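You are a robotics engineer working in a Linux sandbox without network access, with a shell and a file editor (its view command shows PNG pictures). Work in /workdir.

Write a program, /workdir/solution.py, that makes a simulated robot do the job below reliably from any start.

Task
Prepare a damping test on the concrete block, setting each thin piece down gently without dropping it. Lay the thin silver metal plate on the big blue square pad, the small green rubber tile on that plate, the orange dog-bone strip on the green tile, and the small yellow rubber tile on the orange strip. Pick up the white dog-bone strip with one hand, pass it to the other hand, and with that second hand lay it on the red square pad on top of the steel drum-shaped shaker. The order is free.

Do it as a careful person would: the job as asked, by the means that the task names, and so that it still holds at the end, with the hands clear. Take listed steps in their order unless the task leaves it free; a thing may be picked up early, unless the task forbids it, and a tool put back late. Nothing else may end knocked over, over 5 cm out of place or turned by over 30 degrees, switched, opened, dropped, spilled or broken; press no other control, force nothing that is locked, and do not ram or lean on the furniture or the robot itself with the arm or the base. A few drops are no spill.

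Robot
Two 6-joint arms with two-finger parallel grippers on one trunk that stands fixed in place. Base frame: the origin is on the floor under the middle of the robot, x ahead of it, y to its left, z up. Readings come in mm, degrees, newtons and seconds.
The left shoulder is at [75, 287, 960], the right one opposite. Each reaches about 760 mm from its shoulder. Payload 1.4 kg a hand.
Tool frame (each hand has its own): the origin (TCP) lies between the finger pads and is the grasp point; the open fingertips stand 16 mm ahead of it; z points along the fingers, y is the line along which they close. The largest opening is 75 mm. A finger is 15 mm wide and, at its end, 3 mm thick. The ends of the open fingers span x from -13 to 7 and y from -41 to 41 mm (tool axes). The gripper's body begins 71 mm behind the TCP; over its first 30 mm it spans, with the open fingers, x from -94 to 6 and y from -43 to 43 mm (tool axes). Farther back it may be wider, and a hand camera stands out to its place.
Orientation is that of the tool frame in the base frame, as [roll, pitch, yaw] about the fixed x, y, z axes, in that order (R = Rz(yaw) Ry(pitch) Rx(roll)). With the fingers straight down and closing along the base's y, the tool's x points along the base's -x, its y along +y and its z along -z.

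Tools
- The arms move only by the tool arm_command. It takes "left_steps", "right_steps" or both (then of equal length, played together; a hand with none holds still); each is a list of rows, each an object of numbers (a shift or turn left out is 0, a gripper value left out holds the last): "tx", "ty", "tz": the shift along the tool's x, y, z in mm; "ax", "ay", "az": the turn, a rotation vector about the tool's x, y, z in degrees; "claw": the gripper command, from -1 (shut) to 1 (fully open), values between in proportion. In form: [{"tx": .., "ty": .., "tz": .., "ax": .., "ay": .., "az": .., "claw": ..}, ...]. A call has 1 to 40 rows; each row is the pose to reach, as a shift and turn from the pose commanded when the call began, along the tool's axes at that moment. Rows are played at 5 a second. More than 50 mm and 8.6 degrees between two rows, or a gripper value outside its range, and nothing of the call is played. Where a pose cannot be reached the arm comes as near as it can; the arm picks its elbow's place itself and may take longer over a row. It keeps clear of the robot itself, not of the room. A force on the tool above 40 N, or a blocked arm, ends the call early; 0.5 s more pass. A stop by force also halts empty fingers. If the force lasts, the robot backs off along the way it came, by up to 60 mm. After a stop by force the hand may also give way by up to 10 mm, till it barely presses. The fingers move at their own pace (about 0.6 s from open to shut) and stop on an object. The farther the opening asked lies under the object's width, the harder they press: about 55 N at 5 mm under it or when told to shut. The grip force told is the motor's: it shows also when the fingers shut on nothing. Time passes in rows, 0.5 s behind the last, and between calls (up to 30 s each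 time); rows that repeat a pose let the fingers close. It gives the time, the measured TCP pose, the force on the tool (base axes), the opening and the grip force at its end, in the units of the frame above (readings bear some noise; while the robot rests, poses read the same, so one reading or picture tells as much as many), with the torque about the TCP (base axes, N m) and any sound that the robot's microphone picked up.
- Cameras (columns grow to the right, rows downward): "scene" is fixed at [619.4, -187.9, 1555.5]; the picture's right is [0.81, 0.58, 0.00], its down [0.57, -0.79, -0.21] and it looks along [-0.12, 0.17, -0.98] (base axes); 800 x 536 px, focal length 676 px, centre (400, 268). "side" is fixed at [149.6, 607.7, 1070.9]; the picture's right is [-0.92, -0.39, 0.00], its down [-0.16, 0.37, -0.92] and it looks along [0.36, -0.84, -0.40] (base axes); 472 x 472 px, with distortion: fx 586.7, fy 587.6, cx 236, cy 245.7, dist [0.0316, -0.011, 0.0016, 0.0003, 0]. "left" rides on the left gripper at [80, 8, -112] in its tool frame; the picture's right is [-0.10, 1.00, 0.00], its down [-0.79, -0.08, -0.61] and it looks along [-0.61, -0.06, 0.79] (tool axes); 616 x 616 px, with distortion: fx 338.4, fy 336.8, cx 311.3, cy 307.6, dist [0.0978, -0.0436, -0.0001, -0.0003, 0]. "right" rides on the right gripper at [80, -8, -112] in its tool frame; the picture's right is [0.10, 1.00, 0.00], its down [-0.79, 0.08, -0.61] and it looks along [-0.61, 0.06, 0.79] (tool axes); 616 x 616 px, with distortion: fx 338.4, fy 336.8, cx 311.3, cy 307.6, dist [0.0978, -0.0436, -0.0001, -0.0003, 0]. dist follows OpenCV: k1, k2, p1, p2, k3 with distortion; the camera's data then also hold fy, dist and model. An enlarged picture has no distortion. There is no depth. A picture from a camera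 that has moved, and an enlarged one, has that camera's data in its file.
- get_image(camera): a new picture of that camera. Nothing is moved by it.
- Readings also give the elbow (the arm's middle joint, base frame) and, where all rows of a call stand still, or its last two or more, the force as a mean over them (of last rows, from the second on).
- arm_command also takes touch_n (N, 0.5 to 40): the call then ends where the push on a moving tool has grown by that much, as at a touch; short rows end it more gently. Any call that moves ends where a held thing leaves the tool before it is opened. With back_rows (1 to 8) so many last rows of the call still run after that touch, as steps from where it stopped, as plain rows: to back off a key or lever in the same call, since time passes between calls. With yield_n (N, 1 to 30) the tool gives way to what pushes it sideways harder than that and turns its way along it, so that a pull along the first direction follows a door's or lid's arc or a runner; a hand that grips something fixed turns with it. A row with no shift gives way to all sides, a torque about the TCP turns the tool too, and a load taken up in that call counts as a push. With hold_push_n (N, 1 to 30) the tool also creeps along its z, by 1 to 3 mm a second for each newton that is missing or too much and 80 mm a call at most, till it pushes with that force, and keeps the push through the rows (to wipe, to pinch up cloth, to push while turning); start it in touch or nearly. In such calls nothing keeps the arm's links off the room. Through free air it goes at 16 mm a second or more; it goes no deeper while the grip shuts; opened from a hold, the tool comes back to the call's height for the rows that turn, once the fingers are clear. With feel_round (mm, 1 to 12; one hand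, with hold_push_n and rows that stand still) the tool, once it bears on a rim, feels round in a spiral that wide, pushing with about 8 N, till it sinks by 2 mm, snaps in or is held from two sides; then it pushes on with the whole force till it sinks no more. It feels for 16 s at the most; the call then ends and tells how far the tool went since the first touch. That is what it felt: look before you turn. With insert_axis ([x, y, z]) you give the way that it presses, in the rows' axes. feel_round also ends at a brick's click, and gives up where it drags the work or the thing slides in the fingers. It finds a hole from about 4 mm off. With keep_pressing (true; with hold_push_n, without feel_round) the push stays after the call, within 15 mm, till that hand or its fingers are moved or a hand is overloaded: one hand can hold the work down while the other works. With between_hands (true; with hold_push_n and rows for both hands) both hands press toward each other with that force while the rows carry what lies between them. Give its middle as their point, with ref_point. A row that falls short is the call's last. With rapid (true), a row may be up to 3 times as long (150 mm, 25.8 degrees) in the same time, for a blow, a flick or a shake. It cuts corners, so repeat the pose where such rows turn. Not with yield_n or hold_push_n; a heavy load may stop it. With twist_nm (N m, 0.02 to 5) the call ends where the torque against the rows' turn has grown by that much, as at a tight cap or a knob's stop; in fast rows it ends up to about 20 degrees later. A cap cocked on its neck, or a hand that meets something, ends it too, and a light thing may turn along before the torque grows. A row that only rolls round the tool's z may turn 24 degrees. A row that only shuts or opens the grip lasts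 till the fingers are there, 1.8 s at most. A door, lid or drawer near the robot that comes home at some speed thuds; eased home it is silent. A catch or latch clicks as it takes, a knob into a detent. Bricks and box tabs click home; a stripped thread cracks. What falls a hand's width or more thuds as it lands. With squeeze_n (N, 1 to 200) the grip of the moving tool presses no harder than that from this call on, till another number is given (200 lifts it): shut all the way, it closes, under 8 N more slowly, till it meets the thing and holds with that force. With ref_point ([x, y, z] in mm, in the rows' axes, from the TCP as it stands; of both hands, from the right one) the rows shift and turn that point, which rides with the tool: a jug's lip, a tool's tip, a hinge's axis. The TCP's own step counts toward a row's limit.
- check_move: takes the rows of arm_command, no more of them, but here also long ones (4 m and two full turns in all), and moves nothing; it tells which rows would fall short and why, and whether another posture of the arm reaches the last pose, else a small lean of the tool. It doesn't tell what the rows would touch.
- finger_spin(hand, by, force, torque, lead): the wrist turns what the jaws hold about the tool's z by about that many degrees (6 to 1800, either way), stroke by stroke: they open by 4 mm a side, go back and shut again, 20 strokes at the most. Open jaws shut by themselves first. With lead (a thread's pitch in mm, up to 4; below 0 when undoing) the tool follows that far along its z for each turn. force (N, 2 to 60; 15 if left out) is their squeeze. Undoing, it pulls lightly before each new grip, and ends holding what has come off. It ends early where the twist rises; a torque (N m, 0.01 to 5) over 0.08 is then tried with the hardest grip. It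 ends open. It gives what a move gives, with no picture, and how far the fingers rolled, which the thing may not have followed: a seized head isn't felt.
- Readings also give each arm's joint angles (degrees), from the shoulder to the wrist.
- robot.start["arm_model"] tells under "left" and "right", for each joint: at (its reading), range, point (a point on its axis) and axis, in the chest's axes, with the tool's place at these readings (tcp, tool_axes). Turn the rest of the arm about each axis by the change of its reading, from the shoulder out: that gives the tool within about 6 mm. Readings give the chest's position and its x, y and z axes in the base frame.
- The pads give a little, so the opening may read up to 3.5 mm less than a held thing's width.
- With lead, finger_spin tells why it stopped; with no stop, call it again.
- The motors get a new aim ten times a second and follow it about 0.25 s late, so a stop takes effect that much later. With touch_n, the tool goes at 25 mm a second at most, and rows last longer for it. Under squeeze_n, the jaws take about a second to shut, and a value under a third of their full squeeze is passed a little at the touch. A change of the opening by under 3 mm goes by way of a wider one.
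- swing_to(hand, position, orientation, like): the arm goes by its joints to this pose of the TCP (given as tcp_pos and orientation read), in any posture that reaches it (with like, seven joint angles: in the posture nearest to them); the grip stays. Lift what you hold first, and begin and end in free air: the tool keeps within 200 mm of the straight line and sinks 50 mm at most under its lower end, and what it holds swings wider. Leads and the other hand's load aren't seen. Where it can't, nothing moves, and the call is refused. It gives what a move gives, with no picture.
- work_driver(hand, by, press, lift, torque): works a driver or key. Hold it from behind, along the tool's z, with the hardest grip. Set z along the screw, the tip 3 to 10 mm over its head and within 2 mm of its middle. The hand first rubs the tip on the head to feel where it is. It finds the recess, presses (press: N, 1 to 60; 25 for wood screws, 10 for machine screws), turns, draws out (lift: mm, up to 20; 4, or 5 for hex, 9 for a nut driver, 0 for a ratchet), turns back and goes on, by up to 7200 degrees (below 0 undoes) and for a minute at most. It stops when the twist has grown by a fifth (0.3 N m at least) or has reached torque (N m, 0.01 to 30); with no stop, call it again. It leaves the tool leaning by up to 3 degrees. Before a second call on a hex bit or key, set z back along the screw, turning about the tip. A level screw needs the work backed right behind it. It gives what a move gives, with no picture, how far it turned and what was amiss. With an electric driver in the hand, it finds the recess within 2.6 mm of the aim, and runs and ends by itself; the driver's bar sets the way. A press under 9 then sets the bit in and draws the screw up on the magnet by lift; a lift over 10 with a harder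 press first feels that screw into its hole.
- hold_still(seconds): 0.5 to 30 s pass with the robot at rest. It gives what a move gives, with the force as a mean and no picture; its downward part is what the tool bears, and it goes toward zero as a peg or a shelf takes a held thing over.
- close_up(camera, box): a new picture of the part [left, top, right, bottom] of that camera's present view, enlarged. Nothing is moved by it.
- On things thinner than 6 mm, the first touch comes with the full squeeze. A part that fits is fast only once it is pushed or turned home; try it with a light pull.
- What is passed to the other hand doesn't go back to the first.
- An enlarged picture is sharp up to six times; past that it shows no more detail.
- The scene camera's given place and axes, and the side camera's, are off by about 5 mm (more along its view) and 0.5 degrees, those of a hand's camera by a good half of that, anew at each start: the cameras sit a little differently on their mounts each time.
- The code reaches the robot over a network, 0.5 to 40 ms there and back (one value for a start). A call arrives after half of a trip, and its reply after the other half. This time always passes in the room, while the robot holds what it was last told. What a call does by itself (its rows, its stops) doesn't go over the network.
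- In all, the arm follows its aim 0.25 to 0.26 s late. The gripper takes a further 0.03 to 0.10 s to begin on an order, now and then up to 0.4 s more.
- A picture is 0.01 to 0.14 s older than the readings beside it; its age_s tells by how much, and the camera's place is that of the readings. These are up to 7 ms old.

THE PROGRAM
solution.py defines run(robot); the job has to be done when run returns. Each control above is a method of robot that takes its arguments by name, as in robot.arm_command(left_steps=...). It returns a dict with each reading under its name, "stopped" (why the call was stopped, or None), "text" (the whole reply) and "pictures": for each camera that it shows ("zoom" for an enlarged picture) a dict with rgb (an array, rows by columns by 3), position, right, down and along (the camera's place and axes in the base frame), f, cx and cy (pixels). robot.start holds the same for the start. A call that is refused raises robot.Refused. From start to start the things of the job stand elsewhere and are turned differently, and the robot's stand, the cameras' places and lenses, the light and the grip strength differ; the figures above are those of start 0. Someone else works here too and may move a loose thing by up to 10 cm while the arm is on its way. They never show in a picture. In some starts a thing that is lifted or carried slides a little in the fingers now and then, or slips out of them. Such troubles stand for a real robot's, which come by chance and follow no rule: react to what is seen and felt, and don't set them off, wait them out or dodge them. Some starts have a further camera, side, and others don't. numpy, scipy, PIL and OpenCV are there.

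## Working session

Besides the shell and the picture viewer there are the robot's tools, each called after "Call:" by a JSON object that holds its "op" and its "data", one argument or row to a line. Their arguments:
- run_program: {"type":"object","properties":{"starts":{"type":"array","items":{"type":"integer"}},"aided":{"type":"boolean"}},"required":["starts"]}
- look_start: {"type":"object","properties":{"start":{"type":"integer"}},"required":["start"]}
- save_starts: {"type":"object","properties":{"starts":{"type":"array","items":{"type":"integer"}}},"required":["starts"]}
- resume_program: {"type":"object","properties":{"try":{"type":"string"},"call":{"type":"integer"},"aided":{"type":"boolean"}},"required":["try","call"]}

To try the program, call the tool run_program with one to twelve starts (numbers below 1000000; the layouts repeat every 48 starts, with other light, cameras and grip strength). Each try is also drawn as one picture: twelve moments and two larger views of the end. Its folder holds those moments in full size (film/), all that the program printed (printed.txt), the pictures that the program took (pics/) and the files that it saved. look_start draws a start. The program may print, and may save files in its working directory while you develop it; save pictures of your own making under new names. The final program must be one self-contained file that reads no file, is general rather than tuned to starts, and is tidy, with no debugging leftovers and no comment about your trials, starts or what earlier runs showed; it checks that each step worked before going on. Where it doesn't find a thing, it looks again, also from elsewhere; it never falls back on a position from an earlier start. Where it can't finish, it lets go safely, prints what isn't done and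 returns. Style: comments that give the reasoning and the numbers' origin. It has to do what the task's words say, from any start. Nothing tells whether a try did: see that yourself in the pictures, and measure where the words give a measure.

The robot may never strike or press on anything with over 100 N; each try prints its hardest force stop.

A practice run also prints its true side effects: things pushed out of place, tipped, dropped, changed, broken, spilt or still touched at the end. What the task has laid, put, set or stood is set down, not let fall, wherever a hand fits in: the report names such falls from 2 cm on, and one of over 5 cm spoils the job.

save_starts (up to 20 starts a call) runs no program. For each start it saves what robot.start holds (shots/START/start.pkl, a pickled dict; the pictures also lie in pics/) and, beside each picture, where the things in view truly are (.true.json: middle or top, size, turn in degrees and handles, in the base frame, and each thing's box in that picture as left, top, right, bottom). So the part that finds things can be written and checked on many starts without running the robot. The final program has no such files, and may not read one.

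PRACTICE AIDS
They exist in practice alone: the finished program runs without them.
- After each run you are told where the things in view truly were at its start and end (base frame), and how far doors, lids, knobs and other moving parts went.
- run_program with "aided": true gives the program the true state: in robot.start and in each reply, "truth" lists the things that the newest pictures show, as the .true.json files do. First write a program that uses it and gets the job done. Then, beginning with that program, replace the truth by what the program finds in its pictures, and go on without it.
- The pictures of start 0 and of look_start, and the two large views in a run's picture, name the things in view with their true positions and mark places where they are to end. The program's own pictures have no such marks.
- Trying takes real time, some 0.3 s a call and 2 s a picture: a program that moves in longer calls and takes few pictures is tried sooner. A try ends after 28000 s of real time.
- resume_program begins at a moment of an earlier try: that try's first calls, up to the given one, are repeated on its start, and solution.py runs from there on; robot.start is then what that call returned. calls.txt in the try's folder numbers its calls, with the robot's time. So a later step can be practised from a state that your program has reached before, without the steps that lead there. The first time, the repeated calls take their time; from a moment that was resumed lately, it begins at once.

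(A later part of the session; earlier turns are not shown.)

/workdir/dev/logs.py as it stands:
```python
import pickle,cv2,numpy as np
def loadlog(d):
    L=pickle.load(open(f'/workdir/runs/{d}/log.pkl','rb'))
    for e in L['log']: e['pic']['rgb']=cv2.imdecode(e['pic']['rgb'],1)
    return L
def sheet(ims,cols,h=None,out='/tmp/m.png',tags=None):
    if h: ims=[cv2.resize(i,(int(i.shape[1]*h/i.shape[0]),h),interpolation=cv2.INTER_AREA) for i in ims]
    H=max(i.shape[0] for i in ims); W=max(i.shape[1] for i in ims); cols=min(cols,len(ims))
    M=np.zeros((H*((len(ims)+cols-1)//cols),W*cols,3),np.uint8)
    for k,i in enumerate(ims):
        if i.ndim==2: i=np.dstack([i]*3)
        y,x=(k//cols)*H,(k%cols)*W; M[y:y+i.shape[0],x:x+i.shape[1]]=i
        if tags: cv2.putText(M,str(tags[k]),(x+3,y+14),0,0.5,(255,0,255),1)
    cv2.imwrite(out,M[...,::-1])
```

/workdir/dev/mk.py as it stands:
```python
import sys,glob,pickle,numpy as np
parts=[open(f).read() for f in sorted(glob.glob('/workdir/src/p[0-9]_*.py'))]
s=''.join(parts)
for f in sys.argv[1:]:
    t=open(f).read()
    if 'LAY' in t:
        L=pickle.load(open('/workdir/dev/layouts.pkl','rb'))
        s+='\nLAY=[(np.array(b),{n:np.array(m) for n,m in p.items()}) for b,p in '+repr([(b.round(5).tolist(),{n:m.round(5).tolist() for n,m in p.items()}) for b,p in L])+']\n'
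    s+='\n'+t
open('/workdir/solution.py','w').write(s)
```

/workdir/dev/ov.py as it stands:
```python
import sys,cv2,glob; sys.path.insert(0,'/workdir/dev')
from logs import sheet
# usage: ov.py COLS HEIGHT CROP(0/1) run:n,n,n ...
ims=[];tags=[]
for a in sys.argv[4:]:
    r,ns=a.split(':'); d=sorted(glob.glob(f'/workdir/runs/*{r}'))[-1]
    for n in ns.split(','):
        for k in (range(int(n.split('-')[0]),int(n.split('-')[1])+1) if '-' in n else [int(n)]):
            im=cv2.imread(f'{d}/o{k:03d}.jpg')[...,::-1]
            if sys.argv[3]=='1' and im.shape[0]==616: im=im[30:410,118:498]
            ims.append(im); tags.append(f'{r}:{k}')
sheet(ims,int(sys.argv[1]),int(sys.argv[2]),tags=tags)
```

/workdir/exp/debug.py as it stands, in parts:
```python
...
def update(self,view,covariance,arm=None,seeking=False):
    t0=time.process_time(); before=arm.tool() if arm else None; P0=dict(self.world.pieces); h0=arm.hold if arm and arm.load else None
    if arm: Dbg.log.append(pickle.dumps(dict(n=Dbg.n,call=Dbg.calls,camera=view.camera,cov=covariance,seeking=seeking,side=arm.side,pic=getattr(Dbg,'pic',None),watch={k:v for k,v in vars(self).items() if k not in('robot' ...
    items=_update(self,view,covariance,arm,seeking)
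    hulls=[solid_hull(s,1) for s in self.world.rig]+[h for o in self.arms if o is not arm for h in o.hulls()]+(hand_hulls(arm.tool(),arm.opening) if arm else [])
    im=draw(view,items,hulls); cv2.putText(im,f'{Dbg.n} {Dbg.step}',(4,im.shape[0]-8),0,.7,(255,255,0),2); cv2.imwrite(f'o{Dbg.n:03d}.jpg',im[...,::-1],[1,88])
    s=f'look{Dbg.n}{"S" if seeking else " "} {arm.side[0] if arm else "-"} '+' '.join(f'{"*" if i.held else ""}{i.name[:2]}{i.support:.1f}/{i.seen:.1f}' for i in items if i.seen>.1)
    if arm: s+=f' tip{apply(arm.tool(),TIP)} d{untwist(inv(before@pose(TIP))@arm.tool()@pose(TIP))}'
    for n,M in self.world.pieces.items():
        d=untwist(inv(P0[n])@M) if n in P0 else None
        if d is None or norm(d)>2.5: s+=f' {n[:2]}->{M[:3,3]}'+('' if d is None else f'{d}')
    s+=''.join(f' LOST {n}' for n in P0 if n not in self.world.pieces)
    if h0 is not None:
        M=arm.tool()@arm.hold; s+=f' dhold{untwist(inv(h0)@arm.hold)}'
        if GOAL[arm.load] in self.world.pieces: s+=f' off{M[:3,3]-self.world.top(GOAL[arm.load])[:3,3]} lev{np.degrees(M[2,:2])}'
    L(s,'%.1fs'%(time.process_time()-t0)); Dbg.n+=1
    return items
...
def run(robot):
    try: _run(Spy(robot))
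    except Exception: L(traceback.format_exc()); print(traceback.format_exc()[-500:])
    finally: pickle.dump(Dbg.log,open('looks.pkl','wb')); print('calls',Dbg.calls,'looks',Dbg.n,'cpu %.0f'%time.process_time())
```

Call:
{"op": "run_program", "data": {
  "starts": [3,7,10,12]
}}

```text
start 3: the program ran to its end; ended at 2 s after 2 calls; force stops 0; side effects: none; picture: runs/011_start3/film.png
truly, at the start (base frame, mm): shim middle [440.0, -192.0, 551.0], turned -118.0 degrees; impact pad middle [405.0, -56.0, 560.0], turned 179.0 degrees; rubber sample middle [434.0, 29.0, 558.0], turned 142.0 degrees; tensile coupon middle [550.0, 35.0, 553.0], turned 0.0 degrees; tensile coupon middle [603.0, 103.0, 553.0], turned 172.0 degrees; impact pad middle [620.0, -170.0, 896.0], turned -90.0 degrees; rubber sample middle [485.0, -25.0, 580.0], turned -90.0 degrees; specimen shaker table middle [623.0, -174.0, 868.0], slid to -0.0 (shut -5.0, open 5.0)
truly, at the end (base frame, mm): shim middle [440.0, -192.0, 551.0], turned -118.0 degrees; impact pad middle [405.0, -56.0, 560.0], turned 179.0 degrees; rubber sample middle [434.0, 29.0, 558.0], turned 142.0 degrees; tensile coupon middle [550.0, 35.0, 553.0], turned 0.0 degrees; tensile coupon middle [603.0, 103.0, 553.0], turned 172.0 degrees; impact pad middle [620.0, -170.0, 896.0], turned -90.0 degrees; rubber sample middle [485.0, -25.0, 580.0], turned -90.0 degrees; specimen shaker table middle [623.0, -174.0, 868.0], slid to -0.0 (shut -5.0, open 5.0)
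truly, parts that move: specimen shaker table slides from -5 (shut) to 5 (open) mm: -0 at the start, -0 to -0 on the way, -0 at the end
a in self.arms})))
                           ~~~~~~~~~~~~^^^^^^^^^^^^^^^^^^^^^^^^^^^^^^^^^^^^^^^^^^^^^^^^^^^^^^^^^^^^^^^^^^^^^^^^^^^^^^^^^^^^^^^^^^^^^^^^^^^^^^^^^^^^^^^^^^^^^^^^^^^^^^^^^^^^^^^^^^^^^^^^^^^^^^^^^^^^^^^^^^^^^^^^^^^^^^^^^^^^^^^^^^^^^^^^^^^^^^^^^^^^^^^^^^^^^^^^^^^^^^^^^^^^^^^^^^^^^^^^^^^^^^^^^^^^^^^^^^^^^^^^^^^^^^^^^^^^^^^^^^^^^^^^^^^^^^^^^^^^^^^^^^^^^^^^^^^^^^^^^^^^^^^^^^^^^^^^^^^^
_pickle.PicklingError: Can't pickle <class '<run_path>.Chain'>: import of module '<run_path>' failed

calls 2 looks 1 cpu 8

start 7: the program ran to its end; ended at 2 s after 2 calls; force stops 0; side effects: none; picture: runs/011_start7/film.png
truly, at the start (base frame, mm): shim middle [401.0, -214.0, 551.0], turned -81.0 degrees; impact pad middle [410.0, -35.0, 560.0], turned -90.0 degrees; rubber sample middle [406.0, 43.0, 558.0], turned -35.0 degrees; tensile coupon middle [580.0, 29.0, 553.0], turned -4.0 degrees; tensile coupon middle [490.0, 61.0, 553.0], turned 94.0 degrees; impact pad middle [620.0, -170.0, 896.0], turned -90.0 degrees; rubber sample middle [485.0, -25.0, 580.0], turned -90.0 degrees; specimen shaker table middle [623.0, -174.0, 868.0], slid to -0.0 (shut -5.0, open 5.0)
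truly, at the end (base frame, mm): shim middle [401.0, -214.0, 551.0], turned -81.0 degrees; impact pad middle [410.0, -35.0, 560.0], turned -90.0 degrees; rubber sample middle [406.0, 43.0, 558.0], turned -35.0 degrees; tensile coupon middle [580.0, 29.0, 553.0], turned -4.0 degrees; tensile coupon middle [490.0, 61.0, 553.0], turned 94.0 degrees; impact pad middle [620.0, -170.0, 896.0], turned -90.0 degrees; rubber sample middle [485.0, -25.0, 580.0], turned -90.0 degrees; specimen shaker table middle [623.0, -174.0, 868.0], slid to -0.0 (shut -5.0, open 5.0)
truly, parts that move: specimen shaker table slides from -5 (shut) to 5 (open) mm: -0 at the start, -0 to -0 on the way, -0 at the end
a in self.arms})))
                           ~~~~~~~~~~~~^^^^^^^^^^^^^^^^^^^^^^^^^^^^^^^^^^^^^^^^^^^^^^^^^^^^^^^^^^^^^^^^^^^^^^^^^^^^^^^^^^^^^^^^^^^^^^^^^^^^^^^^^^^^^^^^^^^^^^^^^^^^^^^^^^^^^^^^^^^^^^^^^^^^^^^^^^^^^^^^^^^^^^^^^^^^^^^^^^^^^^^^^^^^^^^^^^^^^^^^^^^^^^^^^^^^^^^^^^^^^^^^^^^^^^^^^^^^^^^^^^^^^^^^^^^^^^^^^^^^^^^^^^^^^^^^^^^^^^^^^^^^^^^^^^^^^^^^^^^^^^^^^^^^^^^^^^^^^^^^^^^^^^^^^^^^^^^^^^^^
_pickle.PicklingError: Can't pickle <class '<run_path>.Chain'>: import of module '<run_path>' failed

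calls 2 looks 1 cpu 8

start 10: the program ran to its end; ended at 2 s after 2 calls; force stops 0; side effects: none; picture: runs/011_start10/film.png
truly, at the start (base frame, mm): shim middle [476.0, 196.0, 551.0], turned -89.0 degrees; impact pad middle [427.0, 264.0, 560.0], turned 24.0 degrees; rubber sample middle [260.0, 421.0, 558.0], turned 141.0 degrees; tensile coupon middle [358.0, 505.0, 553.0], turned -87.0 degrees; tensile coupon middle [426.0, 600.0, 553.0], turned -18.0 degrees; impact pad middle [559.0, 389.0, 896.0], turned -45.0 degrees; rubber sample middle [361.0, 396.0, 580.0], turned -45.0 degrees; specimen shaker table middle [564.0, 388.0, 868.0], slid to -0.0 (shut -5.0, open 5.0)
truly, at the end (base frame, mm): shim middle [476.0, 196.0, 551.0], turned -89.0 degrees; impact pad middle [427.0, 264.0, 560.0], turned 24.0 degrees; rubber sample middle [260.0, 421.0, 558.0], turned 141.0 degrees; tensile coupon middle [358.0, 505.0, 553.0], turned -87.0 degrees; tensile coupon middle [426.0, 600.0, 553.0], turned -18.0 degrees; impact pad middle [559.0, 389.0, 896.0], turned -45.0 degrees; rubber sample middle [361.0, 396.0, 580.0], turned -45.0 degrees; specimen shaker table middle [564.0, 388.0, 868.0], slid to -0.0 (shut -5.0, open 5.0)
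truly, parts that move: specimen shaker table slides from -5 (shut) to 5 (open) mm: -0 at the start, -0 to -0 on the way, -0 at the end
a in self.arms})))
                           ~~~~~~~~~~~~^^^^^^^^^^^^^^^^^^^^^^^^^^^^^^^^^^^^^^^^^^^^^^^^^^^^^^^^^^^^^^^^^^^^^^^^^^^^^^^^^^^^^^^^^^^^^^^^^^^^^^^^^^^^^^^^^^^^^^^^^^^^^^^^^^^^^^^^^^^^^^^^^^^^^^^^^^^^^^^^^^^^^^^^^^^^^^^^^^^^^^^^^^^^^^^^^^^^^^^^^^^^^^^^^^^^^^^^^^^^^^^^^^^^^^^^^^^^^^^^^^^^^^^^^^^^^^^^^^^^^^^^^^^^^^^^^^^^^^^^^^^^^^^^^^^^^^^^^^^^^^^^^^^^^^^^^^^^^^^^^^^^^^^^^^^^^^^^^^^^
_pickle.PicklingError: Can't pickle <class '<run_path>.Chain'>: import of module '<run_path>' failed

calls 2 looks 1 cpu 9

start 12: the program ran to its end; ended at 2 s after 2 calls; force stops 0; side effects: none; picture: runs/011_start12/film.png
truly, at the start (base frame, mm): shim middle [469.0, -179.0, 551.0], turned -140.0 degrees; impact pad middle [446.0, -76.0, 560.0], turned 86.0 degrees; rubber sample middle [455.0, 107.0, 558.0], turned 118.0 degrees; tensile coupon middle [573.0, 135.0, 553.0], turned -4.0 degrees; tensile coupon middle [677.0, 185.0, 553.0], turned -7.0 degrees; impact pad middle [670.0, -70.0, 896.0], turned -90.0 degrees; rubber sample middle [535.0, 75.0, 580.0], turned -90.0 degrees; specimen shaker table middle [673.0, -74.0, 868.0], slid to -0.0 (shut -5.0, open 5.0)
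truly, at the end (base frame, mm): shim middle [469.0, -179.0, 551.0], turned -140.0 degrees; impact pad middle [446.0, -76.0, 560.0], turned 86.0 degrees; rubber sample middle [455.0, 107.0, 558.0], turned 118.0 degrees; tensile coupon middle [573.0, 135.0, 553.0], turned -4.0 degrees; tensile coupon middle [677.0, 185.0, 553.0], turned -7.0 degrees; impact pad middle [670.0, -70.0, 896.0], turned -90.0 degrees; rubber sample middle [535.0, 75.0, 580.0], turned -90.0 degrees; specimen shaker table middle [673.0, -74.0, 868.0], slid to -0.0 (shut -5.0, open 5.0)
truly, parts that move: specimen shaker table slides from -5 (shut) to 5 (open) mm: -0 at the start, -0 to -0 on the way, -0 at the end
a in self.arms})))
                           ~~~~~~~~~~~~^^^^^^^^^^^^^^^^^^^^^^^^^^^^^^^^^^^^^^^^^^^^^^^^^^^^^^^^^^^^^^^^^^^^^^^^^^^^^^^^^^^^^^^^^^^^^^^^^^^^^^^^^^^^^^^^^^^^^^^^^^^^^^^^^^^^^^^^^^^^^^^^^^^^^^^^^^^^^^^^^^^^^^^^^^^^^^^^^^^^^^^^^^^^^^^^^^^^^^^^^^^^^^^^^^^^^^^^^^^^^^^^^^^^^^^^^^^^^^^^^^^^^^^^^^^^^^^^^^^^^^^^^^^^^^^^^^^^^^^^^^^^^^^^^^^^^^^^^^^^^^^^^^^^^^^^^^^^^^^^^^^^^^^^^^^^^^^^^^^^
_pickle.PicklingError: Can't pickle <class '<run_path>.Chain'>: import of module '<run_path>' failed

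calls 2 looks 1 cpu 8
```

```bash
cd /workdir; sed -i "s/if k not in('robot','partner')}/if k not in('robot','partner','as_read')}/; s/print(traceback.format_exc()\[-500:\])/print([l[:150] for l in traceback.format_exc().split('\\\\n') if '^^' not in l][-5:])/" exp/debug.py; grep -n "format_exc" exp/debug.py; python3 dev/mk.py exp/debug.py; python3 -c "import solution"
```

```text
90:    except Exception: L(traceback.format_exc()); print([l[:150] for l in traceback.format_exc().split('\n') if '^^' not in l][-5:])
```

Call:
{"op": "run_program", "data": {
  "starts": [3,7,10,12]
}}

```text
start 3: the program ran to its end; ended at 270 s after 139 calls; force stops 0; side effects: none; picture: runs/012_start3/film.png
truly, at the start (base frame, mm): shim middle [440.0, -192.0, 551.0], turned -118.0 degrees; impact pad middle [405.0, -56.0, 560.0], turned 179.0 degrees; rubber sample middle [434.0, 29.0, 558.0], turned 142.0 degrees; tensile coupon middle [550.0, 35.0, 553.0], turned 0.0 degrees; tensile coupon middle [603.0, 103.0, 553.0], turned 172.0 degrees; impact pad middle [620.0, -170.0, 896.0], turned -90.0 degrees; rubber sample middle [485.0, -25.0, 580.0], turned -90.0 degrees; specimen shaker table middle [623.0, -174.0, 868.0], slid to -0.0 (shut -5.0, open 5.0)
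truly, at the end (base frame, mm): shim middle [409.0, -56.0, 571.0], turned -150.0 degrees; impact pad middle [405.0, -56.0, 560.0], turned 179.0 degrees; rubber sample middle [410.0, -57.0, 580.0], turned 142.0 degrees; tensile coupon middle [411.0, -60.0, 591.0], turned -39.0 degrees; tensile coupon middle [623.0, -170.0, 909.0], turned 9.0 degrees; impact pad middle [620.0, -170.0, 896.0], turned -90.0 degrees; rubber sample middle [414.0, -60.0, 602.0], turned -129.0 degrees; specimen shaker table middle [623.0, -174.0, 868.0], slid to -0.0 (shut -5.0, open 5.0); right wing middle [728.0, 468.0, 979.0], turned to 0.0 degrees (shut -5.0, open 5.0); sweep controller power switch middle [402.0, -506.0, 616.0], turned to -0.0 degrees (shut 0.0, open 44.0); sweep controller level dial middle [407.0, -580.0, 619.0], turned to 0.0 degrees (shut 0.0, open 100.0)
truly, parts that move: specimen shaker table slides from -5 (shut) to 5 (open) mm: -0 at the start, -0.1 to -0 on the way, -0 at the end; sweep controller power switch turns from 0 (shut) to 44 (open) degrees: -0 at the start, -0 to -0 on the way, -0 at the end; sweep controller level dial turns from 0 (shut) to 100 (open) degrees: 0 at the start, 0 to 0 on the way, 0 at the end; grey cooling blower speed dial turns from 0 (shut) to 100 (open) degrees: 0 at the start, 0 to 0 on the way, 0 at the end; right wing turns from -5 (shut) to 5 (open) degrees: 0 at the start, 0 to 0 on the way, 0 at the end; aircraft propeller turns from 0 (shut) to 360 (open) degrees: -0 at the start, -0 to -0 on the way, -0 at the end
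Done: the stack stands on the blue pad and the white strip lies on the red pad.
calls 139 looks 49 cpu 64

start 7: the program ran to its end; ended at 267 s after 138 calls; force stops 0; side effects: none; picture: runs/012_start7/film.png
truly, at the start (base frame, mm): shim middle [401.0, -214.0, 551.0], turned -81.0 degrees; impact pad middle [410.0, -35.0, 560.0], turned -90.0 degrees; rubber sample middle [406.0, 43.0, 558.0], turned -35.0 degrees; tensile coupon middle [580.0, 29.0, 553.0], turned -4.0 degrees; tensile coupon middle [490.0, 61.0, 553.0], turned 94.0 degrees; impact pad middle [620.0, -170.0, 896.0], turned -90.0 degrees; rubber sample middle [485.0, -25.0, 580.0], turned -90.0 degrees; specimen shaker table middle [623.0, -174.0, 868.0], slid to -0.0 (shut -5.0, open 5.0)
truly, at the end (base frame, mm): shim middle [412.0, -35.0, 571.0], turned -141.0 degrees; impact pad middle [410.0, -35.0, 560.0], turned -90.0 degrees; rubber sample middle [413.0, -37.0, 580.0], turned 40.0 degrees; tensile coupon middle [414.0, -39.0, 591.0], turned -40.0 degrees; tensile coupon middle [622.0, -170.0, 909.0], turned 10.0 degrees; impact pad middle [620.0, -170.0, 896.0], turned -90.0 degrees; rubber sample middle [416.0, -41.0, 602.0], turned -39.0 degrees; specimen shaker table middle [623.0, -174.0, 868.0], slid to -0.0 (shut -5.0, open 5.0); right wing middle [728.0, 468.0, 979.0], turned to 0.0 degrees (shut -5.0, open 5.0); sweep controller power switch middle [402.0, -506.0, 616.0], turned to -0.0 degrees (shut 0.0, open 44.0); sweep controller level dial middle [407.0, -580.0, 619.0], turned to 0.0 degrees (shut 0.0, open 100.0)
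truly, parts that move: specimen shaker table slides from -5 (shut) to 5 (open) mm: -0 at the start, -0.2 to -0 on the way, -0 at the end; sweep controller power switch turns from 0 (shut) to 44 (open) degrees: -0 at the start, -0 to -0 on the way, -0 at the end; sweep controller level dial turns from 0 (shut) to 100 (open) degrees: 0 at the start, 0 to 0 on the way, 0 at the end; grey cooling blower speed dial turns from 0 (shut) to 100 (open) degrees: 0 at the start, 0 to 0 on the way, 0 at the end; right wing turns from -5 (shut) to 5 (open) degrees: 0 at the start, 0 to 0 on the way, 0 at the end; sweep controller start button slides from 0 (shut) to 3 (open) mm: -0 at the start, -0 to -0 on the way, -0 at the end
Done: the stack stands on the blue pad and the white strip lies on the red pad.
calls 138 looks 49 cpu 66

start 10: the program ran to its end; ended at 308 s after 153 calls; force stops 0; side effects: none; picture: runs/012_start10/film.png
truly, at the start (base frame, mm): shim middle [476.0, 196.0, 551.0], turned -89.0 degrees; impact pad middle [427.0, 264.0, 560.0], turned 24.0 degrees; rubber sample middle [260.0, 421.0, 558.0], turned 141.0 degrees; tensile coupon middle [358.0, 505.0, 553.0], turned -87.0 degrees; tensile coupon middle [426.0, 600.0, 553.0], turned -18.0 degrees; impact pad middle [559.0, 389.0, 896.0], turned -45.0 degrees; rubber sample middle [361.0, 396.0, 580.0], turned -45.0 degrees; specimen shaker table middle [564.0, 388.0, 868.0], slid to -0.0 (shut -5.0, open 5.0)
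truly, at the end (base frame, mm): shim middle [428.0, 265.0, 571.0], turned -50.0 degrees; impact pad middle [428.0, 265.0, 560.0], turned 25.0 degrees; rubber sample middle [429.0, 263.0, 580.0], turned 29.0 degrees; tensile coupon middle [429.0, 262.0, 591.0], turned 159.0 degrees; tensile coupon middle [556.0, 380.0, 909.0], turned -133.0 degrees; impact pad middle [559.0, 389.0, 896.0], turned -45.0 degrees; rubber sample middle [432.0, 260.0, 602.0], turned -122.0 degrees; specimen shaker table middle [564.0, 388.0, 868.0], slid to -0.0 (shut -5.0, open 5.0)
truly, parts that move: specimen shaker table slides from -5 (shut) to 5 (open) mm: -0 at the start, -0.1 to -0 on the way, -0 at the end; grey cooling blower speed dial turns from 0 (shut) to 100 (open) degrees: 0 at the start, 0 to 0 on the way, 0 at the end; sweep controller power switch turns from 0 (shut) to 44 (open) degrees: -0 at the start, -0 to -0 on the way, -0 at the end; sweep controller level dial turns from 0 (shut) to 100 (open) degrees: 0 at the start, 0 to 0 on the way, 0 at the end; right aileron turns from -20 (shut) to 20 (open) degrees: -0 at the start, -0 to -0 on the way, -0 at the end
Setback: the orange piece is not to be seen in its place.
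Done: the stack stands on the blue pad and the white strip lies on the red pad.
calls 153 looks 56 cpu 83

start 12: the program ran to its end; ended at 272 s after 144 calls; force stops 0; side effects: none; picture: runs/012_start12/film.png
truly, at the start (base frame, mm): shim middle [469.0, -179.0, 551.0], turned -140.0 degrees; impact pad middle [446.0, -76.0, 560.0], turned 86.0 degrees; rubber sample middle [455.0, 107.0, 558.0], turned 118.0 degrees; tensile coupon middle [573.0, 135.0, 553.0], turned -4.0 degrees; tensile coupon middle [677.0, 185.0, 553.0], turned -7.0 degrees; impact pad middle [670.0, -70.0, 896.0], turned -90.0 degrees; rubber sample middle [535.0, 75.0, 580.0], turned -90.0 degrees; specimen shaker table middle [673.0, -74.0, 868.0], slid to -0.0 (shut -5.0, open 5.0)
truly, at the end (base frame, mm): shim middle [450.0, -75.0, 571.0], turned -151.0 degrees; impact pad middle [446.0, -76.0, 560.0], turned 86.0 degrees; rubber sample middle [450.0, -76.0, 580.0], turned 40.0 degrees; tensile coupon middle [451.0, -79.0, 591.0], turned -50.0 degrees; tensile coupon middle [668.0, -71.0, 909.0], turned -160.0 degrees; impact pad middle [670.0, -70.0, 896.0], turned -90.0 degrees; rubber sample middle [452.0, -81.0, 602.0], turned -141.0 degrees; sweep controller power switch middle [452.0, -406.0, 616.0], turned to -0.0 degrees (shut 0.0, open 44.0); sweep controller level dial middle [457.0, -480.0, 619.0], turned to 0.0 degrees (shut 0.0, open 100.0); sweep controller start button middle [462.0, -554.0, 617.0], slid to -0.0 (shut 0.0, open 3.0)
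truly, parts that move: specimen shaker table slides from -5 (shut) to 5 (open) mm: -0 at the start, -0.2 to -0 on the way, -0 at the end; sweep controller power switch turns from 0 (shut) to 44 (open) degrees: -0 at the start, -0 to -0 on the way, -0 at the end; sweep controller level dial turns from 0 (shut) to 100 (open) degrees: 0 at the start, 0 to 0 on the way, 0 at the end; sweep controller start button slides from 0 (shut) to 3 (open) mm: -0 at the start, -0 to -0 on the way, -0 at the end; grey cooling blower speed dial turns from 0 (shut) to 100 (open) degrees: 0 at the start, 0 to 0 on the way, 0 at the end
Done: the stack stands on the blue pad and the white strip lies on the red pad.
calls 144 looks 49 cpu 59
```

```bash
cd /workdir; ls -la --time-style=full-iso runs/012_start*/trace.txt runs/012_start*/o000.jpg | cut -c40-; cut -c1-250 runs/012_start3/trace.txt | grep -v "path least" | sed -n 1,200p | cut -c1-215 | grep -v " move " | head -100
```

```text
21 21:48:00.952966733 +0000 runs/012_start10/o000.jpg
21 21:55:20.874941165 +0000 runs/012_start10/trace.txt
21 21:48:06.192966913 +0000 runs/012_start12/o000.jpg
21 21:54:23.486740631 +0000 runs/012_start12/trace.txt
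21 21:48:07.487788585 +0000 runs/012_start3/o000.jpg
21 21:54:20.830641559 +0000 runs/012_start3/trace.txt
21 21:48:04.780966865 +0000 runs/012_start7/o000.jpg
21 21:54:15.316255081 +0000 runs/012_start7/trace.txt
[  2   1.7] look0S - re0.9/1.0 bl0.9/1.0 gr1.0/1.0 ye1.0/1.0 or1.0/1.0 wh1.0/1.0 pl0.8/1.0 bo0.6/0.5 bl->[400.8 -48.2 550. ] gr->[432.1  37.1 550. ] ye->[482.  -17.1 572. ] or->[547.3  42.9 550. ] wh->[600.  110.4 5
[  2   1.7] look1S l bl1.0/1.0 gr1.0/1.0 ye0.9/1.0 or1.0/1.0 wh1.0/1.0 pl1.0/1.0 bo0.7/0.6 tip[ 252.8   81.  1012.1] d[ 0.7  2.9 -5.4  0.7 -0.5 -1.2] 1.3s
[  2   1.7] look2S r bl1.0/1.0 gr1.0/1.0 ye0.9/1.0 or1.0/0.4 wh0.9/0.4 pl0.8/1.0 bo0.9/0.4 tip[ 281.2 -165.5 1004.8] d[-2.2  3.8  1.1 -0.8 -0.5  1.3] pl->[ 433.6 -186.1  550. ][-2.9  1.3  0.  -0.   0.  -1.8] 2.8s
[  2   1.7] == pick  white left {'heading': 180.0, 'along': -47.0, 'tilt': 40.0, 'lean': 0.0, 'skew': 0.0}
[  5  25.3] look3S l or1.0/0.9 wh1.0/1.0 bo1.0/0.2 tip[541.  122.7 588.9] d[ 8.4  4.7 -4.8  0.8 -0.4 -0.3] 0.6s
[  7  28.2] look4  l or1.0/0.9 wh1.0/1.0 bo1.0/0.1 tip[549.9 120.6 563. ] d[ 0.1  1.9  0.2  0.   0.1 -0.1] 0.5s
[ 11  34.4]   touch l borne True calls3 miss[0.5 0.1 1.2] F[ 1.2 -0.3  1. ]
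[ 12  34.4] look5  l or1.0/0.7 wh1.0/1.0 bo1.0/0.1 tip[550.5 118.3 551.3] d[-0.5  0.  -0.2 -0.  -0.   0. ] 0.5s
[ 13  36.1]   grip l 0 -> 22.5 53.4N moved[ 0.9 -0.6  0.5]
[ 15  38.5] look6  l or1.0/0.9 bo1.0/0.2 *wh0.8/0.8 tip[547.1 119.4 578. ] d[ 0.2  0.  -0.3  0.1  0.   0. ] dhold[-0.2 -0.1 -1.4  0.1 -0.3  0. ] off[ -19.7  275.6 -329.9] lev[ 0.9 -0. ] 0.6s
[ 15  38.5] == hand_over white left
[ 15  38.5]   handover (np.float64(0.99), array([430., -30., 625.]), 60, 0, -48, np.float64(35.0))
[ 17  46.5] look7S l bl0.9/0.7 gr0.9/0.9 ye0.8/1.0 or1.0/0.2 pl1.0/1.0 bo1.0/0.1 *wh0.8/0.8 tip[461.8  17.1 625.3] d[ 3.4  3.3 -2.2 -0.3  0.7  0.4] dhold[ 2.  -0.1  0.6  0.4  0.1  0.1] off[-179.9  138.1 -282.1] lev[
[ 19  51.6] look8S r bl1.0/0.7 gr1.0/0.7 ye0.7/0.8 or1.0/0.5 wh1.0/0.9 bo0.9/0.1 tip[394.2 -91.9 694.3] d[-1.3  4.5 -2.7  0.5  0.2 -0.2] wh->[434.6 -32.6 624.2][-7.5 -1.2  0.4  0.1 -0.4  0.5] 1.1s
[ 21  55.5] look9  r bl1.0/0.7 gr1.0/0.7 ye0.8/0.6 or0.9/0.2 wh1.0/0.9 bo0.9/0.1 tip[403.3 -87.  635.9] d[ 0.5  0.7  0.5  0.1  0.1 -0.2] 0.6s
[ 24  60.1] look10  r bl1.0/0.7 gr1.0/0.5 ye0.9/0.6 or0.8/0.2 wh0.9/0.8 bo0.6/0.1 tip[411.3 -75.3 619.3] d[ 0.3 -0.1 -0.1  0.1  0.   0. ] 0.6s
[ 25  62.0]   grip r 0 -> 22.9 54.0N moved[-0.   0.1  0.1]
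[ 26  63.1]   grip l 40 -> 39.9 0.0N moved[-0.2 -0.5  0.1]
[ 29  73.0] look11S r bl1.0/0.7 gr1.0/0.6 ye0.8/0.7 or0.8/0.2 bo0.8/0.1 *wh0.9/0.8 tip[410.8 -75.5 619.2] d[-0.1  0.   0.1 -0.  -0.  -0. ] dhold[-0.6 -0.5  0.2  0.6  0.2  0.1] off[-182.  131. -283.] lev[1.3 1.2] 1.1
[ 29  73.0] == lay white right
[ 31  81.6] look12S r re0.9/0.5 *wh0.9/0.8 tip[ 565.7 -168.2  933.9] d[ 0.4  3.5 -1.6 -0.2 -0.1 -0.1] dhold[ 0.6 -0.  -0.1 -0.2 -0.3 -0. ] off[-2.9  5.3 30.5] lev[ 0.2 -0.2] 0.7s
[ 33  84.5] look13  r re0.9/0.5 *wh0.9/0.8 tip[ 567.6 -172.8  912.4] d[ 0.2  0.5 -0.2 -0.  -0.1 -0. ] dhold[-0.7 -0.1  0.2 -0.3  0.1 -0. ] off[-1.7 -0.1  9.3] lev[ 0.3 -0.3] 0.5s
[ 39  93.8]   touch r borne True calls3 miss[0.9 0.4 1.1] F[ 0.8  0.  -0.3]
[ 40  93.8] look14  r re0.9/0.5 *wh0.9/0.8 tip[ 570.  -173.1  904.1] d[ 0.1 -0.5  0.2  0.1 -0.   0. ] dhold[-0.6 -0.  -0.   0.   0.3  0. ] off[ 0.2 -0.8  1. ] lev[-0.1  0.1] 0.5s
[ 41  95.5]   grip r 34 -> 33.6 0.0N moved[ 0.3  0.1 -0.1]
[ 43  98.2] look15S r re0.9/0.6 wh1.0/1.0 tip[ 569.1 -173.7  938.9] d[ 0.4  0.   0.4 -0.   0.2  0. ] 1.2s
[ 43  98.2] == pick  plate right {'heading': 0.0, 'along': 0.0, 'tilt': 30.0, 'lean': 0.0, 'skew': 0.0}
[ 45 106.6] look16S r bl1.0/0.5 ye0.8/1.0 pl1.0/1.0 bo0.8/0.2 tip[ 408.2 -178.3  591.7] d[ 0.6 -2.  -0.7  0.2  0.2  0.2] 1.2s
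[ 47 110.2] look17  r bl1.0/0.4 ye0.8/0.6 pl0.9/0.9 bo0.7/0.2 tip[ 432.6 -192.4  559.7] d[ 1.4 -0.2 -0.6  0.1  0.1  0.1] 0.5s
[ 51 116.2]   touch r borne True calls3 miss[-1.2  0.3  1. ] F[ 0.8 -0.5  1. ]
[ 52 116.2] look18  r bl1.0/0.3 ye0.7/0.6 pl0.9/0.9 bo0.6/0.2 tip[ 432.4 -191.7  551.6] d[ 0.3 -0.5 -0.8  0.1 -0.  -0. ] 0.5s
[ 53 118.0]   grip r 0 -> 28.8 54.0N moved[ 0.5 -0.   0. ]
[ 55 120.3] look19  r bl1.0/0.5 ye0.7/0.5 bo0.7/0.2 *pl1.0/0.8 tip[ 431.4 -192.3  580. ] d[-0.3  0.  -0.2 -0.1 -0.   0. ] dhold[ 1.9  0.  -1.6  0.1 -0.1 -0.1] off[  32.8 -139.6    8.4] lev[-0.2  0.6] 0.6s
[ 55 120.3] == lay plate right
[ 57 126.3] look20S r bl1.0/0.5 gr1.0/0.6 ye1.0/0.3 or0.7/0.1 bo0.8/0.1 *pl0.9/0.8 tip[392.1 -51.2 599.2] d[ 1.6  2.2  0.  -0.2  0.1 -0. ] dhold[-0.4  0.1  0.1 -0.2 -0.1  0.2] off[-4.2 -0.3 27.6] lev[-0.4  0.1] 1.0s
[ 59 129.5] look21  r bl1.0/0.4 gr1.0/0.5 ye1.0/0.5 or0.9/0.1 bo0.8/0.1 *pl0.9/0.7 tip[394.4 -51.6 578.7] d[ 0.4  0.6 -0.1 -0.   0.1 -0.1] dhold[-1.2 -0.1 -0.1 -0.1 -1.3 -0.1] off[-2.9 -1.3  7. ] lev[ 0.8 -0.1] 0.5s
[ 65 138.7]   touch r borne True calls3 miss[ 1.5 -0.9  1.4] F[ 0.   0.3 -0.9]
[ 66 138.7] look22  r bl0.9/0.5 gr1.0/0.5 ye1.0/0.5 or1.0/0.1 bo0.9/0.1 *pl0.8/0.7 tip[398.6 -51.4 573.2] d[ 0.2 -0.1  0.   0.  -0.   0. ] dhold[ 0.6 -0.   0.3 -0.   0.7  0. ] off[ 1.8 -0.9  1.8] lev[-0.6 -0.1] 0.6s
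[ 67 140.4]   grip r 40 -> 39.5 0.0N moved[-0.1  0.7 -0.3]
[ 69 143.2] look23S r bl0.9/0.7 gr1.0/0.7 ye0.9/0.6 or0.7/0.6 pl0.9/0.9 bo0.8/0.1 tip[399.9 -50.  613.2] d[-0.6 -0.2  0.4  0.1 -0.1  0. ] pl->[404.8 -46.8 570. ][2.6 0.8 0.  0.  0.  0.2] 1.2s
[ 69 143.2] == pick  green left {'heading': 270.0, 'along': 0.0, 'tilt': 15.0, 'lean': 0.0, 'skew': 0.0}
[ 72 153.9] look24S l bl1.0/0.7 gr1.0/1.0 ye0.8/1.0 pl0.9/0.5 bo0.6/0.1 tip[400.6  58.7 611.8] d[ 4.  -2.4 -1.9  0.1  0.7 -0.1] 1.0s
[ 74 157.5] look25  l bl0.9/0.6 gr1.0/1.0 ye0.9/0.8 pl0.9/0.6 tip[427.9  40.6 575.3] d[-0.5 -0.3  1.2  0.1 -0.1  0.1] 0.5s
[ 76 160.8] look26  l bl0.9/0.5 gr0.9/1.0 ye0.9/0.6 pl1.0/0.5 tip[427.5  41.5 553.7] d[0.2 0.3 0.7 0.  0.  0. ] 0.5s
[ 77 163.0]   grip l 0 -> 43.0 54.2N moved[0.  0.5 0. ]
[ 79 165.3] look27  l bl0.9/0.7 ye0.9/0.7 or1.0/0.4 pl1.0/0.7 *gr1.0/0.7 tip[426.2  42.6 580.6] d[-0.5 -0.5 -0.2  0.1 -0.1  0.1] dhold[-0.   0.8  0.5  0.2  0.2  0.1] off[24.6 87.   5.1] lev[-0.3  0.4] 0.5s
[ 79 165.3] == lay green left
[ 81 171.3] look28S l bl1.0/0.7 ye1.0/1.0 or0.9/0.1 pl0.7/0.9 bo0.9/0.2 *gr1.0/0.6 tip[381.6 -66.7 602.6] d[ 0.8  0.   1.  -0.   0.2  0.1] dhold[ 0.   0.1 -0.2  0.5 -0.  -0. ] off[-20.1 -22.8  26.8] lev[0.  0.9] 0.8
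[ 83 174.5] look29  l bl1.0/0.7 ye1.0/0.5 or1.0/0.6 pl0.9/0.5 bo0.8/0.3 *gr0.9/0.6 tip[402.1 -44.9 583. ] d[-0.1 -0.  -0.1 -0.  -0.   0.2] dhold[-0.   0.1  0.3  0.5 -0.  -0.2] off[ 0.3 -0.8  7.6] lev[0.2 0.4] 0.6s
[ 87 180.3]   touch l borne True calls3 miss[-1.2 -0.3  1.3] F[-0.1 -0.8 -1.1]
[ 88 180.3] look30  l bl1.0/0.7 ye0.9/0.5 or1.0/0.5 pl0.9/0.3 bo0.8/0.3 *gr1.0/0.6 tip[401.3 -43.8 576.2] d[-0.   0.9  0.2 -0.   0.  -0.1] dhold[-0.   0.2 -0.  -0.7  0.1  0. ] off[-0.5  0.6  0.7] lev[ 0.  -0.4] 0.5s
[ 89 181.9]   grip l 54 -> 53.9 0.1N moved[ 0.5 -0.4  1. ]
[ 91 184.7] look31S l bl0.9/0.8 ye0.7/0.7 or1.0/0.9 pl0.8/0.4 gr1.0/1.0 bo0.8/0.4 tip[401.6 -43.3 614.6] d[-0.1 -0.1 -0.2 -0.   0.   0. ] 1.0s
[ 91 184.7] == pick  orange left {'heading': 0.0, 'along': -47.0, 'tilt': 20.0, 'lean': 0.0, 'skew': 0.0}
[ 93 191.4] look32S l bl0.9/0.1 ye0.8/1.0 or0.9/0.8 tip[497.   71.6 608.9] d[-0.7 -1.8 -1.2  0.2 -0.1  0. ] 0.7s
[ 95 194.9] look33  l bl1.0/0.2 ye0.8/0.9 or1.0/1.0 bo0.8/0.1 tip[496.3  46.7 562.1] d[ 1.   0.6  0.9 -0.   0.1  0.1] 0.5s
[ 99 201.3]   touch l borne True calls3 miss[-1.3 -1.   2.7] F[ 7.2 -4.9 -5.7]
[100 201.3] look34  l bl0.9/0.2 ye0.9/0.7 or1.0/1.0 bo0.8/0.2 tip[496.1  44.3 552.8] d[-1.2  0.6  0.   0.  -0.1 -0.1] 0.6s
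[101 203.1]   grip l 0 -> 22.8 54.0N moved[ 0.1  0.8 -0.2]
[103 205.4] look35  l bl0.9/0.2 ye0.8/1.0 pl1.0/0.2 *or1.0/0.8 tip[494.6  45.2 582.3] d[ 0.3 -0.5 -0.5  0.   0.   0.1] dhold[ 0.5  0.1 -1.4 -0.1 -0.4  0.2] off[142.   90.9  -7.8] lev[-0.4  0.2] 0.5s
[103 205.4] == lay orange left
[105 213.8] look36S l bl0.9/0.8 ye0.9/1.0 pl0.8/0.5 gr0.9/0.6 bo0.9/0.3 *or0.9/0.8 tip[365.3 -13.3 635.3] d[-0.4  0.3  0.6 -0.  -0.  -0. ] dhold[ 0.2 -0.2 -0.  -0.4 -0.7 -0.3] off[ 0.6 -1.2 45.5] lev[ 0.6 -0.2] 1.1s
[107 217.4] look37  l bl1.0/0.6 ye1.0/0.5 gr0.7/0.1 bo1.0/0.3 *or0.9/0.7 tip[362.  -12.  596.1] d[ 0.6  0.1  0.2 -0.   0.  -0. ] dhold[-1.2  0.3  0.5  0.3  0.7  0.2] off[-3.   1.7  5.9] lev[-1.1  0.1] 0.5s
[111 223.3]   touch l borne True calls3 miss[ 0.6 -1.7  1.8] F[ 3.3 -3.  -2.3]
[112 223.3] look38  l bl1.0/0.6 ye1.0/0.6 gr0.8/0.1 bo1.0/0.3 *or0.9/0.7 tip[365.6 -14.7 590.2] d[ 0.3  0.3  0.2 -0.1  0.1 -0. ] dhold[-0.7  0.   0.4  0.2  0.3 -0. ] off[-0.1 -0.9  1.8] lev[0.2 0.2] 0.5s
[113 225.0]   grip l 34 -> 33.8 0.1N moved[-0.   1.1  0.1]
[115 227.9] look39S l bl1.0/0.8 ye1.0/0.7 pl0.8/0.4 gr0.9/0.7 or0.9/1.0 bo0.9/0.3 tip[366.6 -14.9 631.6] d[-1.2 -0.8 -0.3  0.  -0.2  0.1] or->[406.8 -48.3 588. ][ 2.7  0.3  0.   0.  -0.  -0.2] 1.1s
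[115 227.9] == pick  yellow left {'heading': 0.0, 'along': -7.0, 'tilt': 50.0, 'lean': 0.0, 'skew': 0.0}
[117 232.1] look40S l bl0.9/0.2 ye0.9/0.8 pl0.8/0.1 gr0.9/0.5 or0.9/0.7 bo0.9/0.3 tip[437.9 -15.  628.7] d[ 1.7  0.2  0.7 -0.   0.2  0.1] 1.1s
[119 235.6] look41  l ye0.9/0.8 gr0.9/0.6 or0.9/0.7 bo0.9/0.2 tip[470.7 -14.3 599. ] d[-0.4  1.3  1.1 -0.2  0.  -0.1] 0.3s
[121 238.6] look42  l bl0.9/0.2 ye0.6/0.5 gr0.7/0.5 or0.8/0.8 tip[471.7 -15.3 576.1] d[ 1.1 -0.2  0.3  0.   0.  -0.1] 0.5s
[122 240.4]   grip l 0 -> 43.0 54.4N moved[ 0.7  0.2 -0.2]
[124 242.8] look43  l bl0.7/0.1 gr0.9/0.6 or0.9/0.7 bo0.9/0.1 *ye0.8/0.7 tip[471.2 -14.2 604.1] d[-0.7 -0.9 -0.4  0.1 -0.   0.1] dhold[-0.7 -0.1 -0.3  0.2  0.3  0.1] off[73.6 34.1  5.7] lev[-0.1  0.3] 0.5s
[124 242.8] == lay yellow left
[126 248.8] look44S l bl0.9/0.6 pl0.8/0.3 gr1.0/0.7 or0.8/1.0 bo1.0/0.5 *ye0.8/0.6 tip[398.3 -38.4 625. ] d[ 0.3  0.7 -1.2 -0.1  0.1  0.2] dhold[-1.6  0.1  0.3 -0.   0.3 -0.1] off[-2.6  5.4 26.9] lev[-1.   0.3] 1.0s
[128 252.0] look45  l bl0.9/0.5 pl0.8/0.4 gr0.8/0.7 or0.7/0.4 bo0.9/0.5 *ye0.9/0.5 tip[399.2 -42.4 602.6] d[ 0.3 -0.2 -0.  -0.   0.   0. ] dhold[ 0.6  0.1 -0.   0.  -0.4 -0.1] off[-1.4  1.1  4.6] lev[-0.1  0.1] 0.6s
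[133 259.5]   touch l borne True calls3 miss[ 0.9 -0.9  1.7] F[ 0.5 -1.  -1.6]
[134 259.5] look46  l bl0.9/0.5 pl0.7/0.3 gr0.8/0.6 or0.6/0.3 bo0.9/0.5 *ye0.7/0.3 tip[401.4 -43.2 599.5] d[ 0.   1.   0.  -0.1  0.  -0.1] dhold[ 0.2  0.  -0.   0.  -0.1 -0.1] off[1.1 0.2 1.5] lev[0.4 0.1] 0.5s
[135 261.2]   grip l 54 -> 53.8 0.0N moved[ 0.6 -0.4  0.3]
[137 263.9] look47S l bl0.9/0.4 pl0.9/0.3 gr0.9/0.4 or1.0/0.4 ye0.9/0.9 bo1.0/0.5 tip[402.6 -44.6 641.2] d[-0.5 -0.2  0.3  0.  -0.1  0. ] 1.0s
[137 263.9] == finish 
[139 269.6] look48S - re0.8/0.8 bl0.7/0.8 wh0.7/1.0 pl1.0/0.4 gr0.0/0.4 or1.0/0.7 ye1.0/1.0 bo1.0/0.6 0.9s
[139 269.6] PRINT Done: the stack stands on the blue pad and the white strip lies on the red pad.
[139 269.6] PRINT calls 139 looks 49 cpu 64
```

View /workdir/runs/012_start10/film.png

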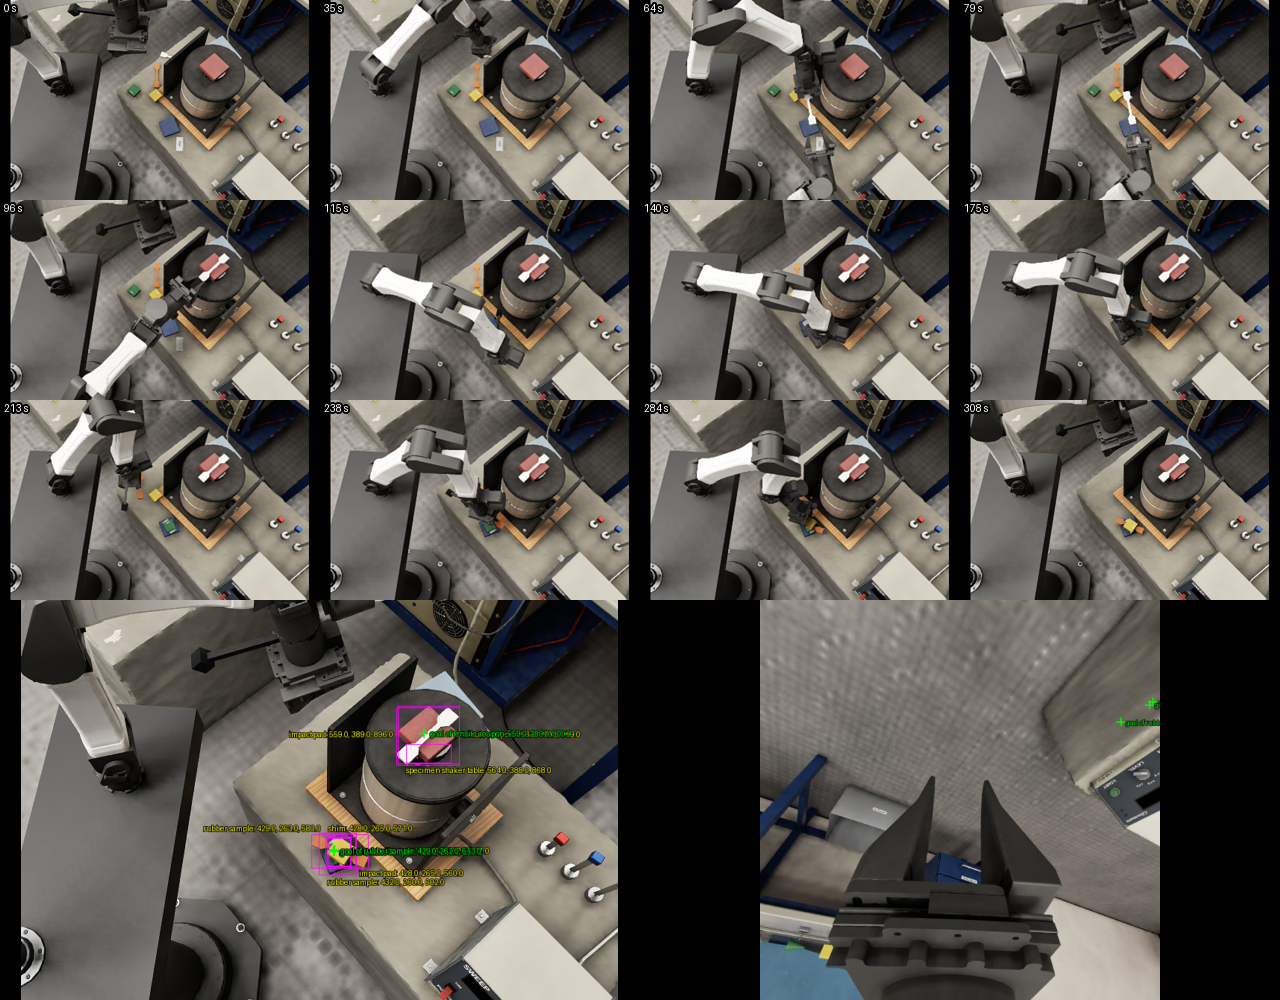

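```bash
cd /workdir; cat > dev/tt.sh <<'EOF'
#!/bin/bash
# usage: tt.sh run pattern before after
d=$(ls -d /workdir/runs/*$1 | tail -1)
grep -v "path least" $d/trace.txt | grep -n -B${3:-8} -A${4:-8} -E "${2:-TROUBLE}" | cut -c1-${5:-230}
EOF
chmod +x dev/tt.sh; dev/tt.sh 012_start10 TROUBLE 8 10; grep -h -E "handover|pick " runs/012_start10/trace.txt; python3 dev/ov.py 4 380 1 012_start10:8-15,32-39
```

```text
94-[ 90 185.5]   grip l 54 -> 53.8 0.1N moved[ 0.3 -0.  -0.6]
95-[ 91 188.2]   move l len40 miss[-0.2 -0.1 -0.3][-0.1 -0.   0.1] F[-1.   0.3  0.5] w53.8
96-[ 92 188.2] look32S l bl1.0/0.7 pl1.0/0.3 gr1.0/0.9 bo1.0/0.1 tip[434.5 269.  617.4] d[-0.1  0.3  0.1 -0.1  0.  -0. ] 1.0s
97-[ 92 188.2] == pick  orange left {'heading': 0.0, 'along': -16.0, 'tilt': 15.0, 'lean': 0.0, 'skew': 0.0}
98-[ 93 199.7]   move l len690 miss[-0.4  1.5  0.3][-0.2 -0.1  0. ] F[ 0.2 -0.2  0. ] w21.1
99-[ 94 199.7] look33S l ye1.0/0.4 or0.8/0.8 bo1.0/0.2 tip[338.1 485.9 604.2] d[ 3.3 -1.7  0.5  0.   0.3  0.1] 0.9s
100-[ 95 203.0]   move l len50 miss[ 0.5 -1.1  0.4][0.2 0.2 0.2] F[-0.2  0.3 -0.4] w21.1
101-[ 96 203.0] look34  l ye1.0/0.5 or0.0/0.9 bo1.0/0.2 tip[366.  488.7 563.8] d[-0.4  0.8  0.1 -0.1  0.  -0.1] 0.5s
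102:[ 96 203.0] TROUBLE the orange piece is not to be seen in its place
103-[ 96 203.0] PRINT Setback: the orange piece is not to be seen in its place.
104-[ 97 204.7]   grip l 33.1 -> 33.0 0.1N moved[ 0.2 -0.1 -0.4]
105-[ 98 207.4]   move l len40 miss[-0.   0.4 -0.5][ 0.1 -0.1 -0.2] F[ 0.8  1.6 -2. ] w33.0
106-[ 99 207.4] look35S l ye1.0/0.3 or1.0/0.7 bo1.0/0.2 tip[366.1 488.6 603.3] d[ 0.1 -0.1 -0.3  0.   0.   0. ] or->[295.6 451.5 550. ][-54.6  73.   -0.   -0.   -0.   -0.4] 2.2s
107-[ 99 207.4] == pick  orange left {'heading': 0.0, 'along': -47.0, 'tilt': 15.0, 'lean': 0.0, 'skew': 0.0}
108-[100 213.1]   move l len136 miss[1.8 1.2 1.5][ 0.3 -0.2 -0.3] F[-0.1 -0.1  0.8] w37.2
109-[101 213.1] look36S l ye0.8/1.0 or0.9/0.9 bo1.0/0.2 tip[270.7 399.9 632.3] d[-1.  -1.  -0.5  0.3  0.  -0.1] 0.9s
110-[102 216.2]   move l len51 miss[0.2 0.  0.2][ 0. -0. -0.] F[ 0.1 -0.2 -1.1] w37.2
111-[103 216.2] look37S l ye0.8/1.0 or1.0/1.0 bo0.9/0.3 tip[298.5 398.  589.8] d[0.8 0.5 0.3 0.  0.1 0.1] 1.0s
112-[104 219.2]   move l len27 miss[0.4 0.7 0.3][ 0.1 -0.3 -0.2] F[ 0.4 -0.1  0.4] w37.2
[  2   1.6] == pick  white left {'heading': 180.0, 'along': -47.0, 'tilt': 30.0, 'lean': 0.0, 'skew': 0.0}
[ 15  40.1]   handover (np.float64(-0.27), array([430., 270., 800.]), 105, 0, -54, np.float64(95.0))
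[ 44 101.9] == pick  plate left {'heading': 180.0, 'along': 0.0, 'tilt': -5.0, 'lean': 0.0, 'skew': 0.0}
[ 70 146.1] == pick  green left {'heading': 0.0, 'along': 0.0, 'tilt': 10.0, 'lean': 0.0, 'skew': 0.0}
[ 92 188.2] == pick  orange left {'heading': 0.0, 'along': -16.0, 'tilt': 15.0, 'lean': 0.0, 'skew': 0.0}
[ 99 207.4] == pick  orange left {'heading': 0.0, 'along': -47.0, 'tilt': 15.0, 'lean': 0.0, 'skew': 0.0}
[126 254.5] == pick  yellow left {'heading': 0.0, 'along': -7.0, 'tilt': 50.0, 'lean': 0.0, 'skew': 10.0}
```

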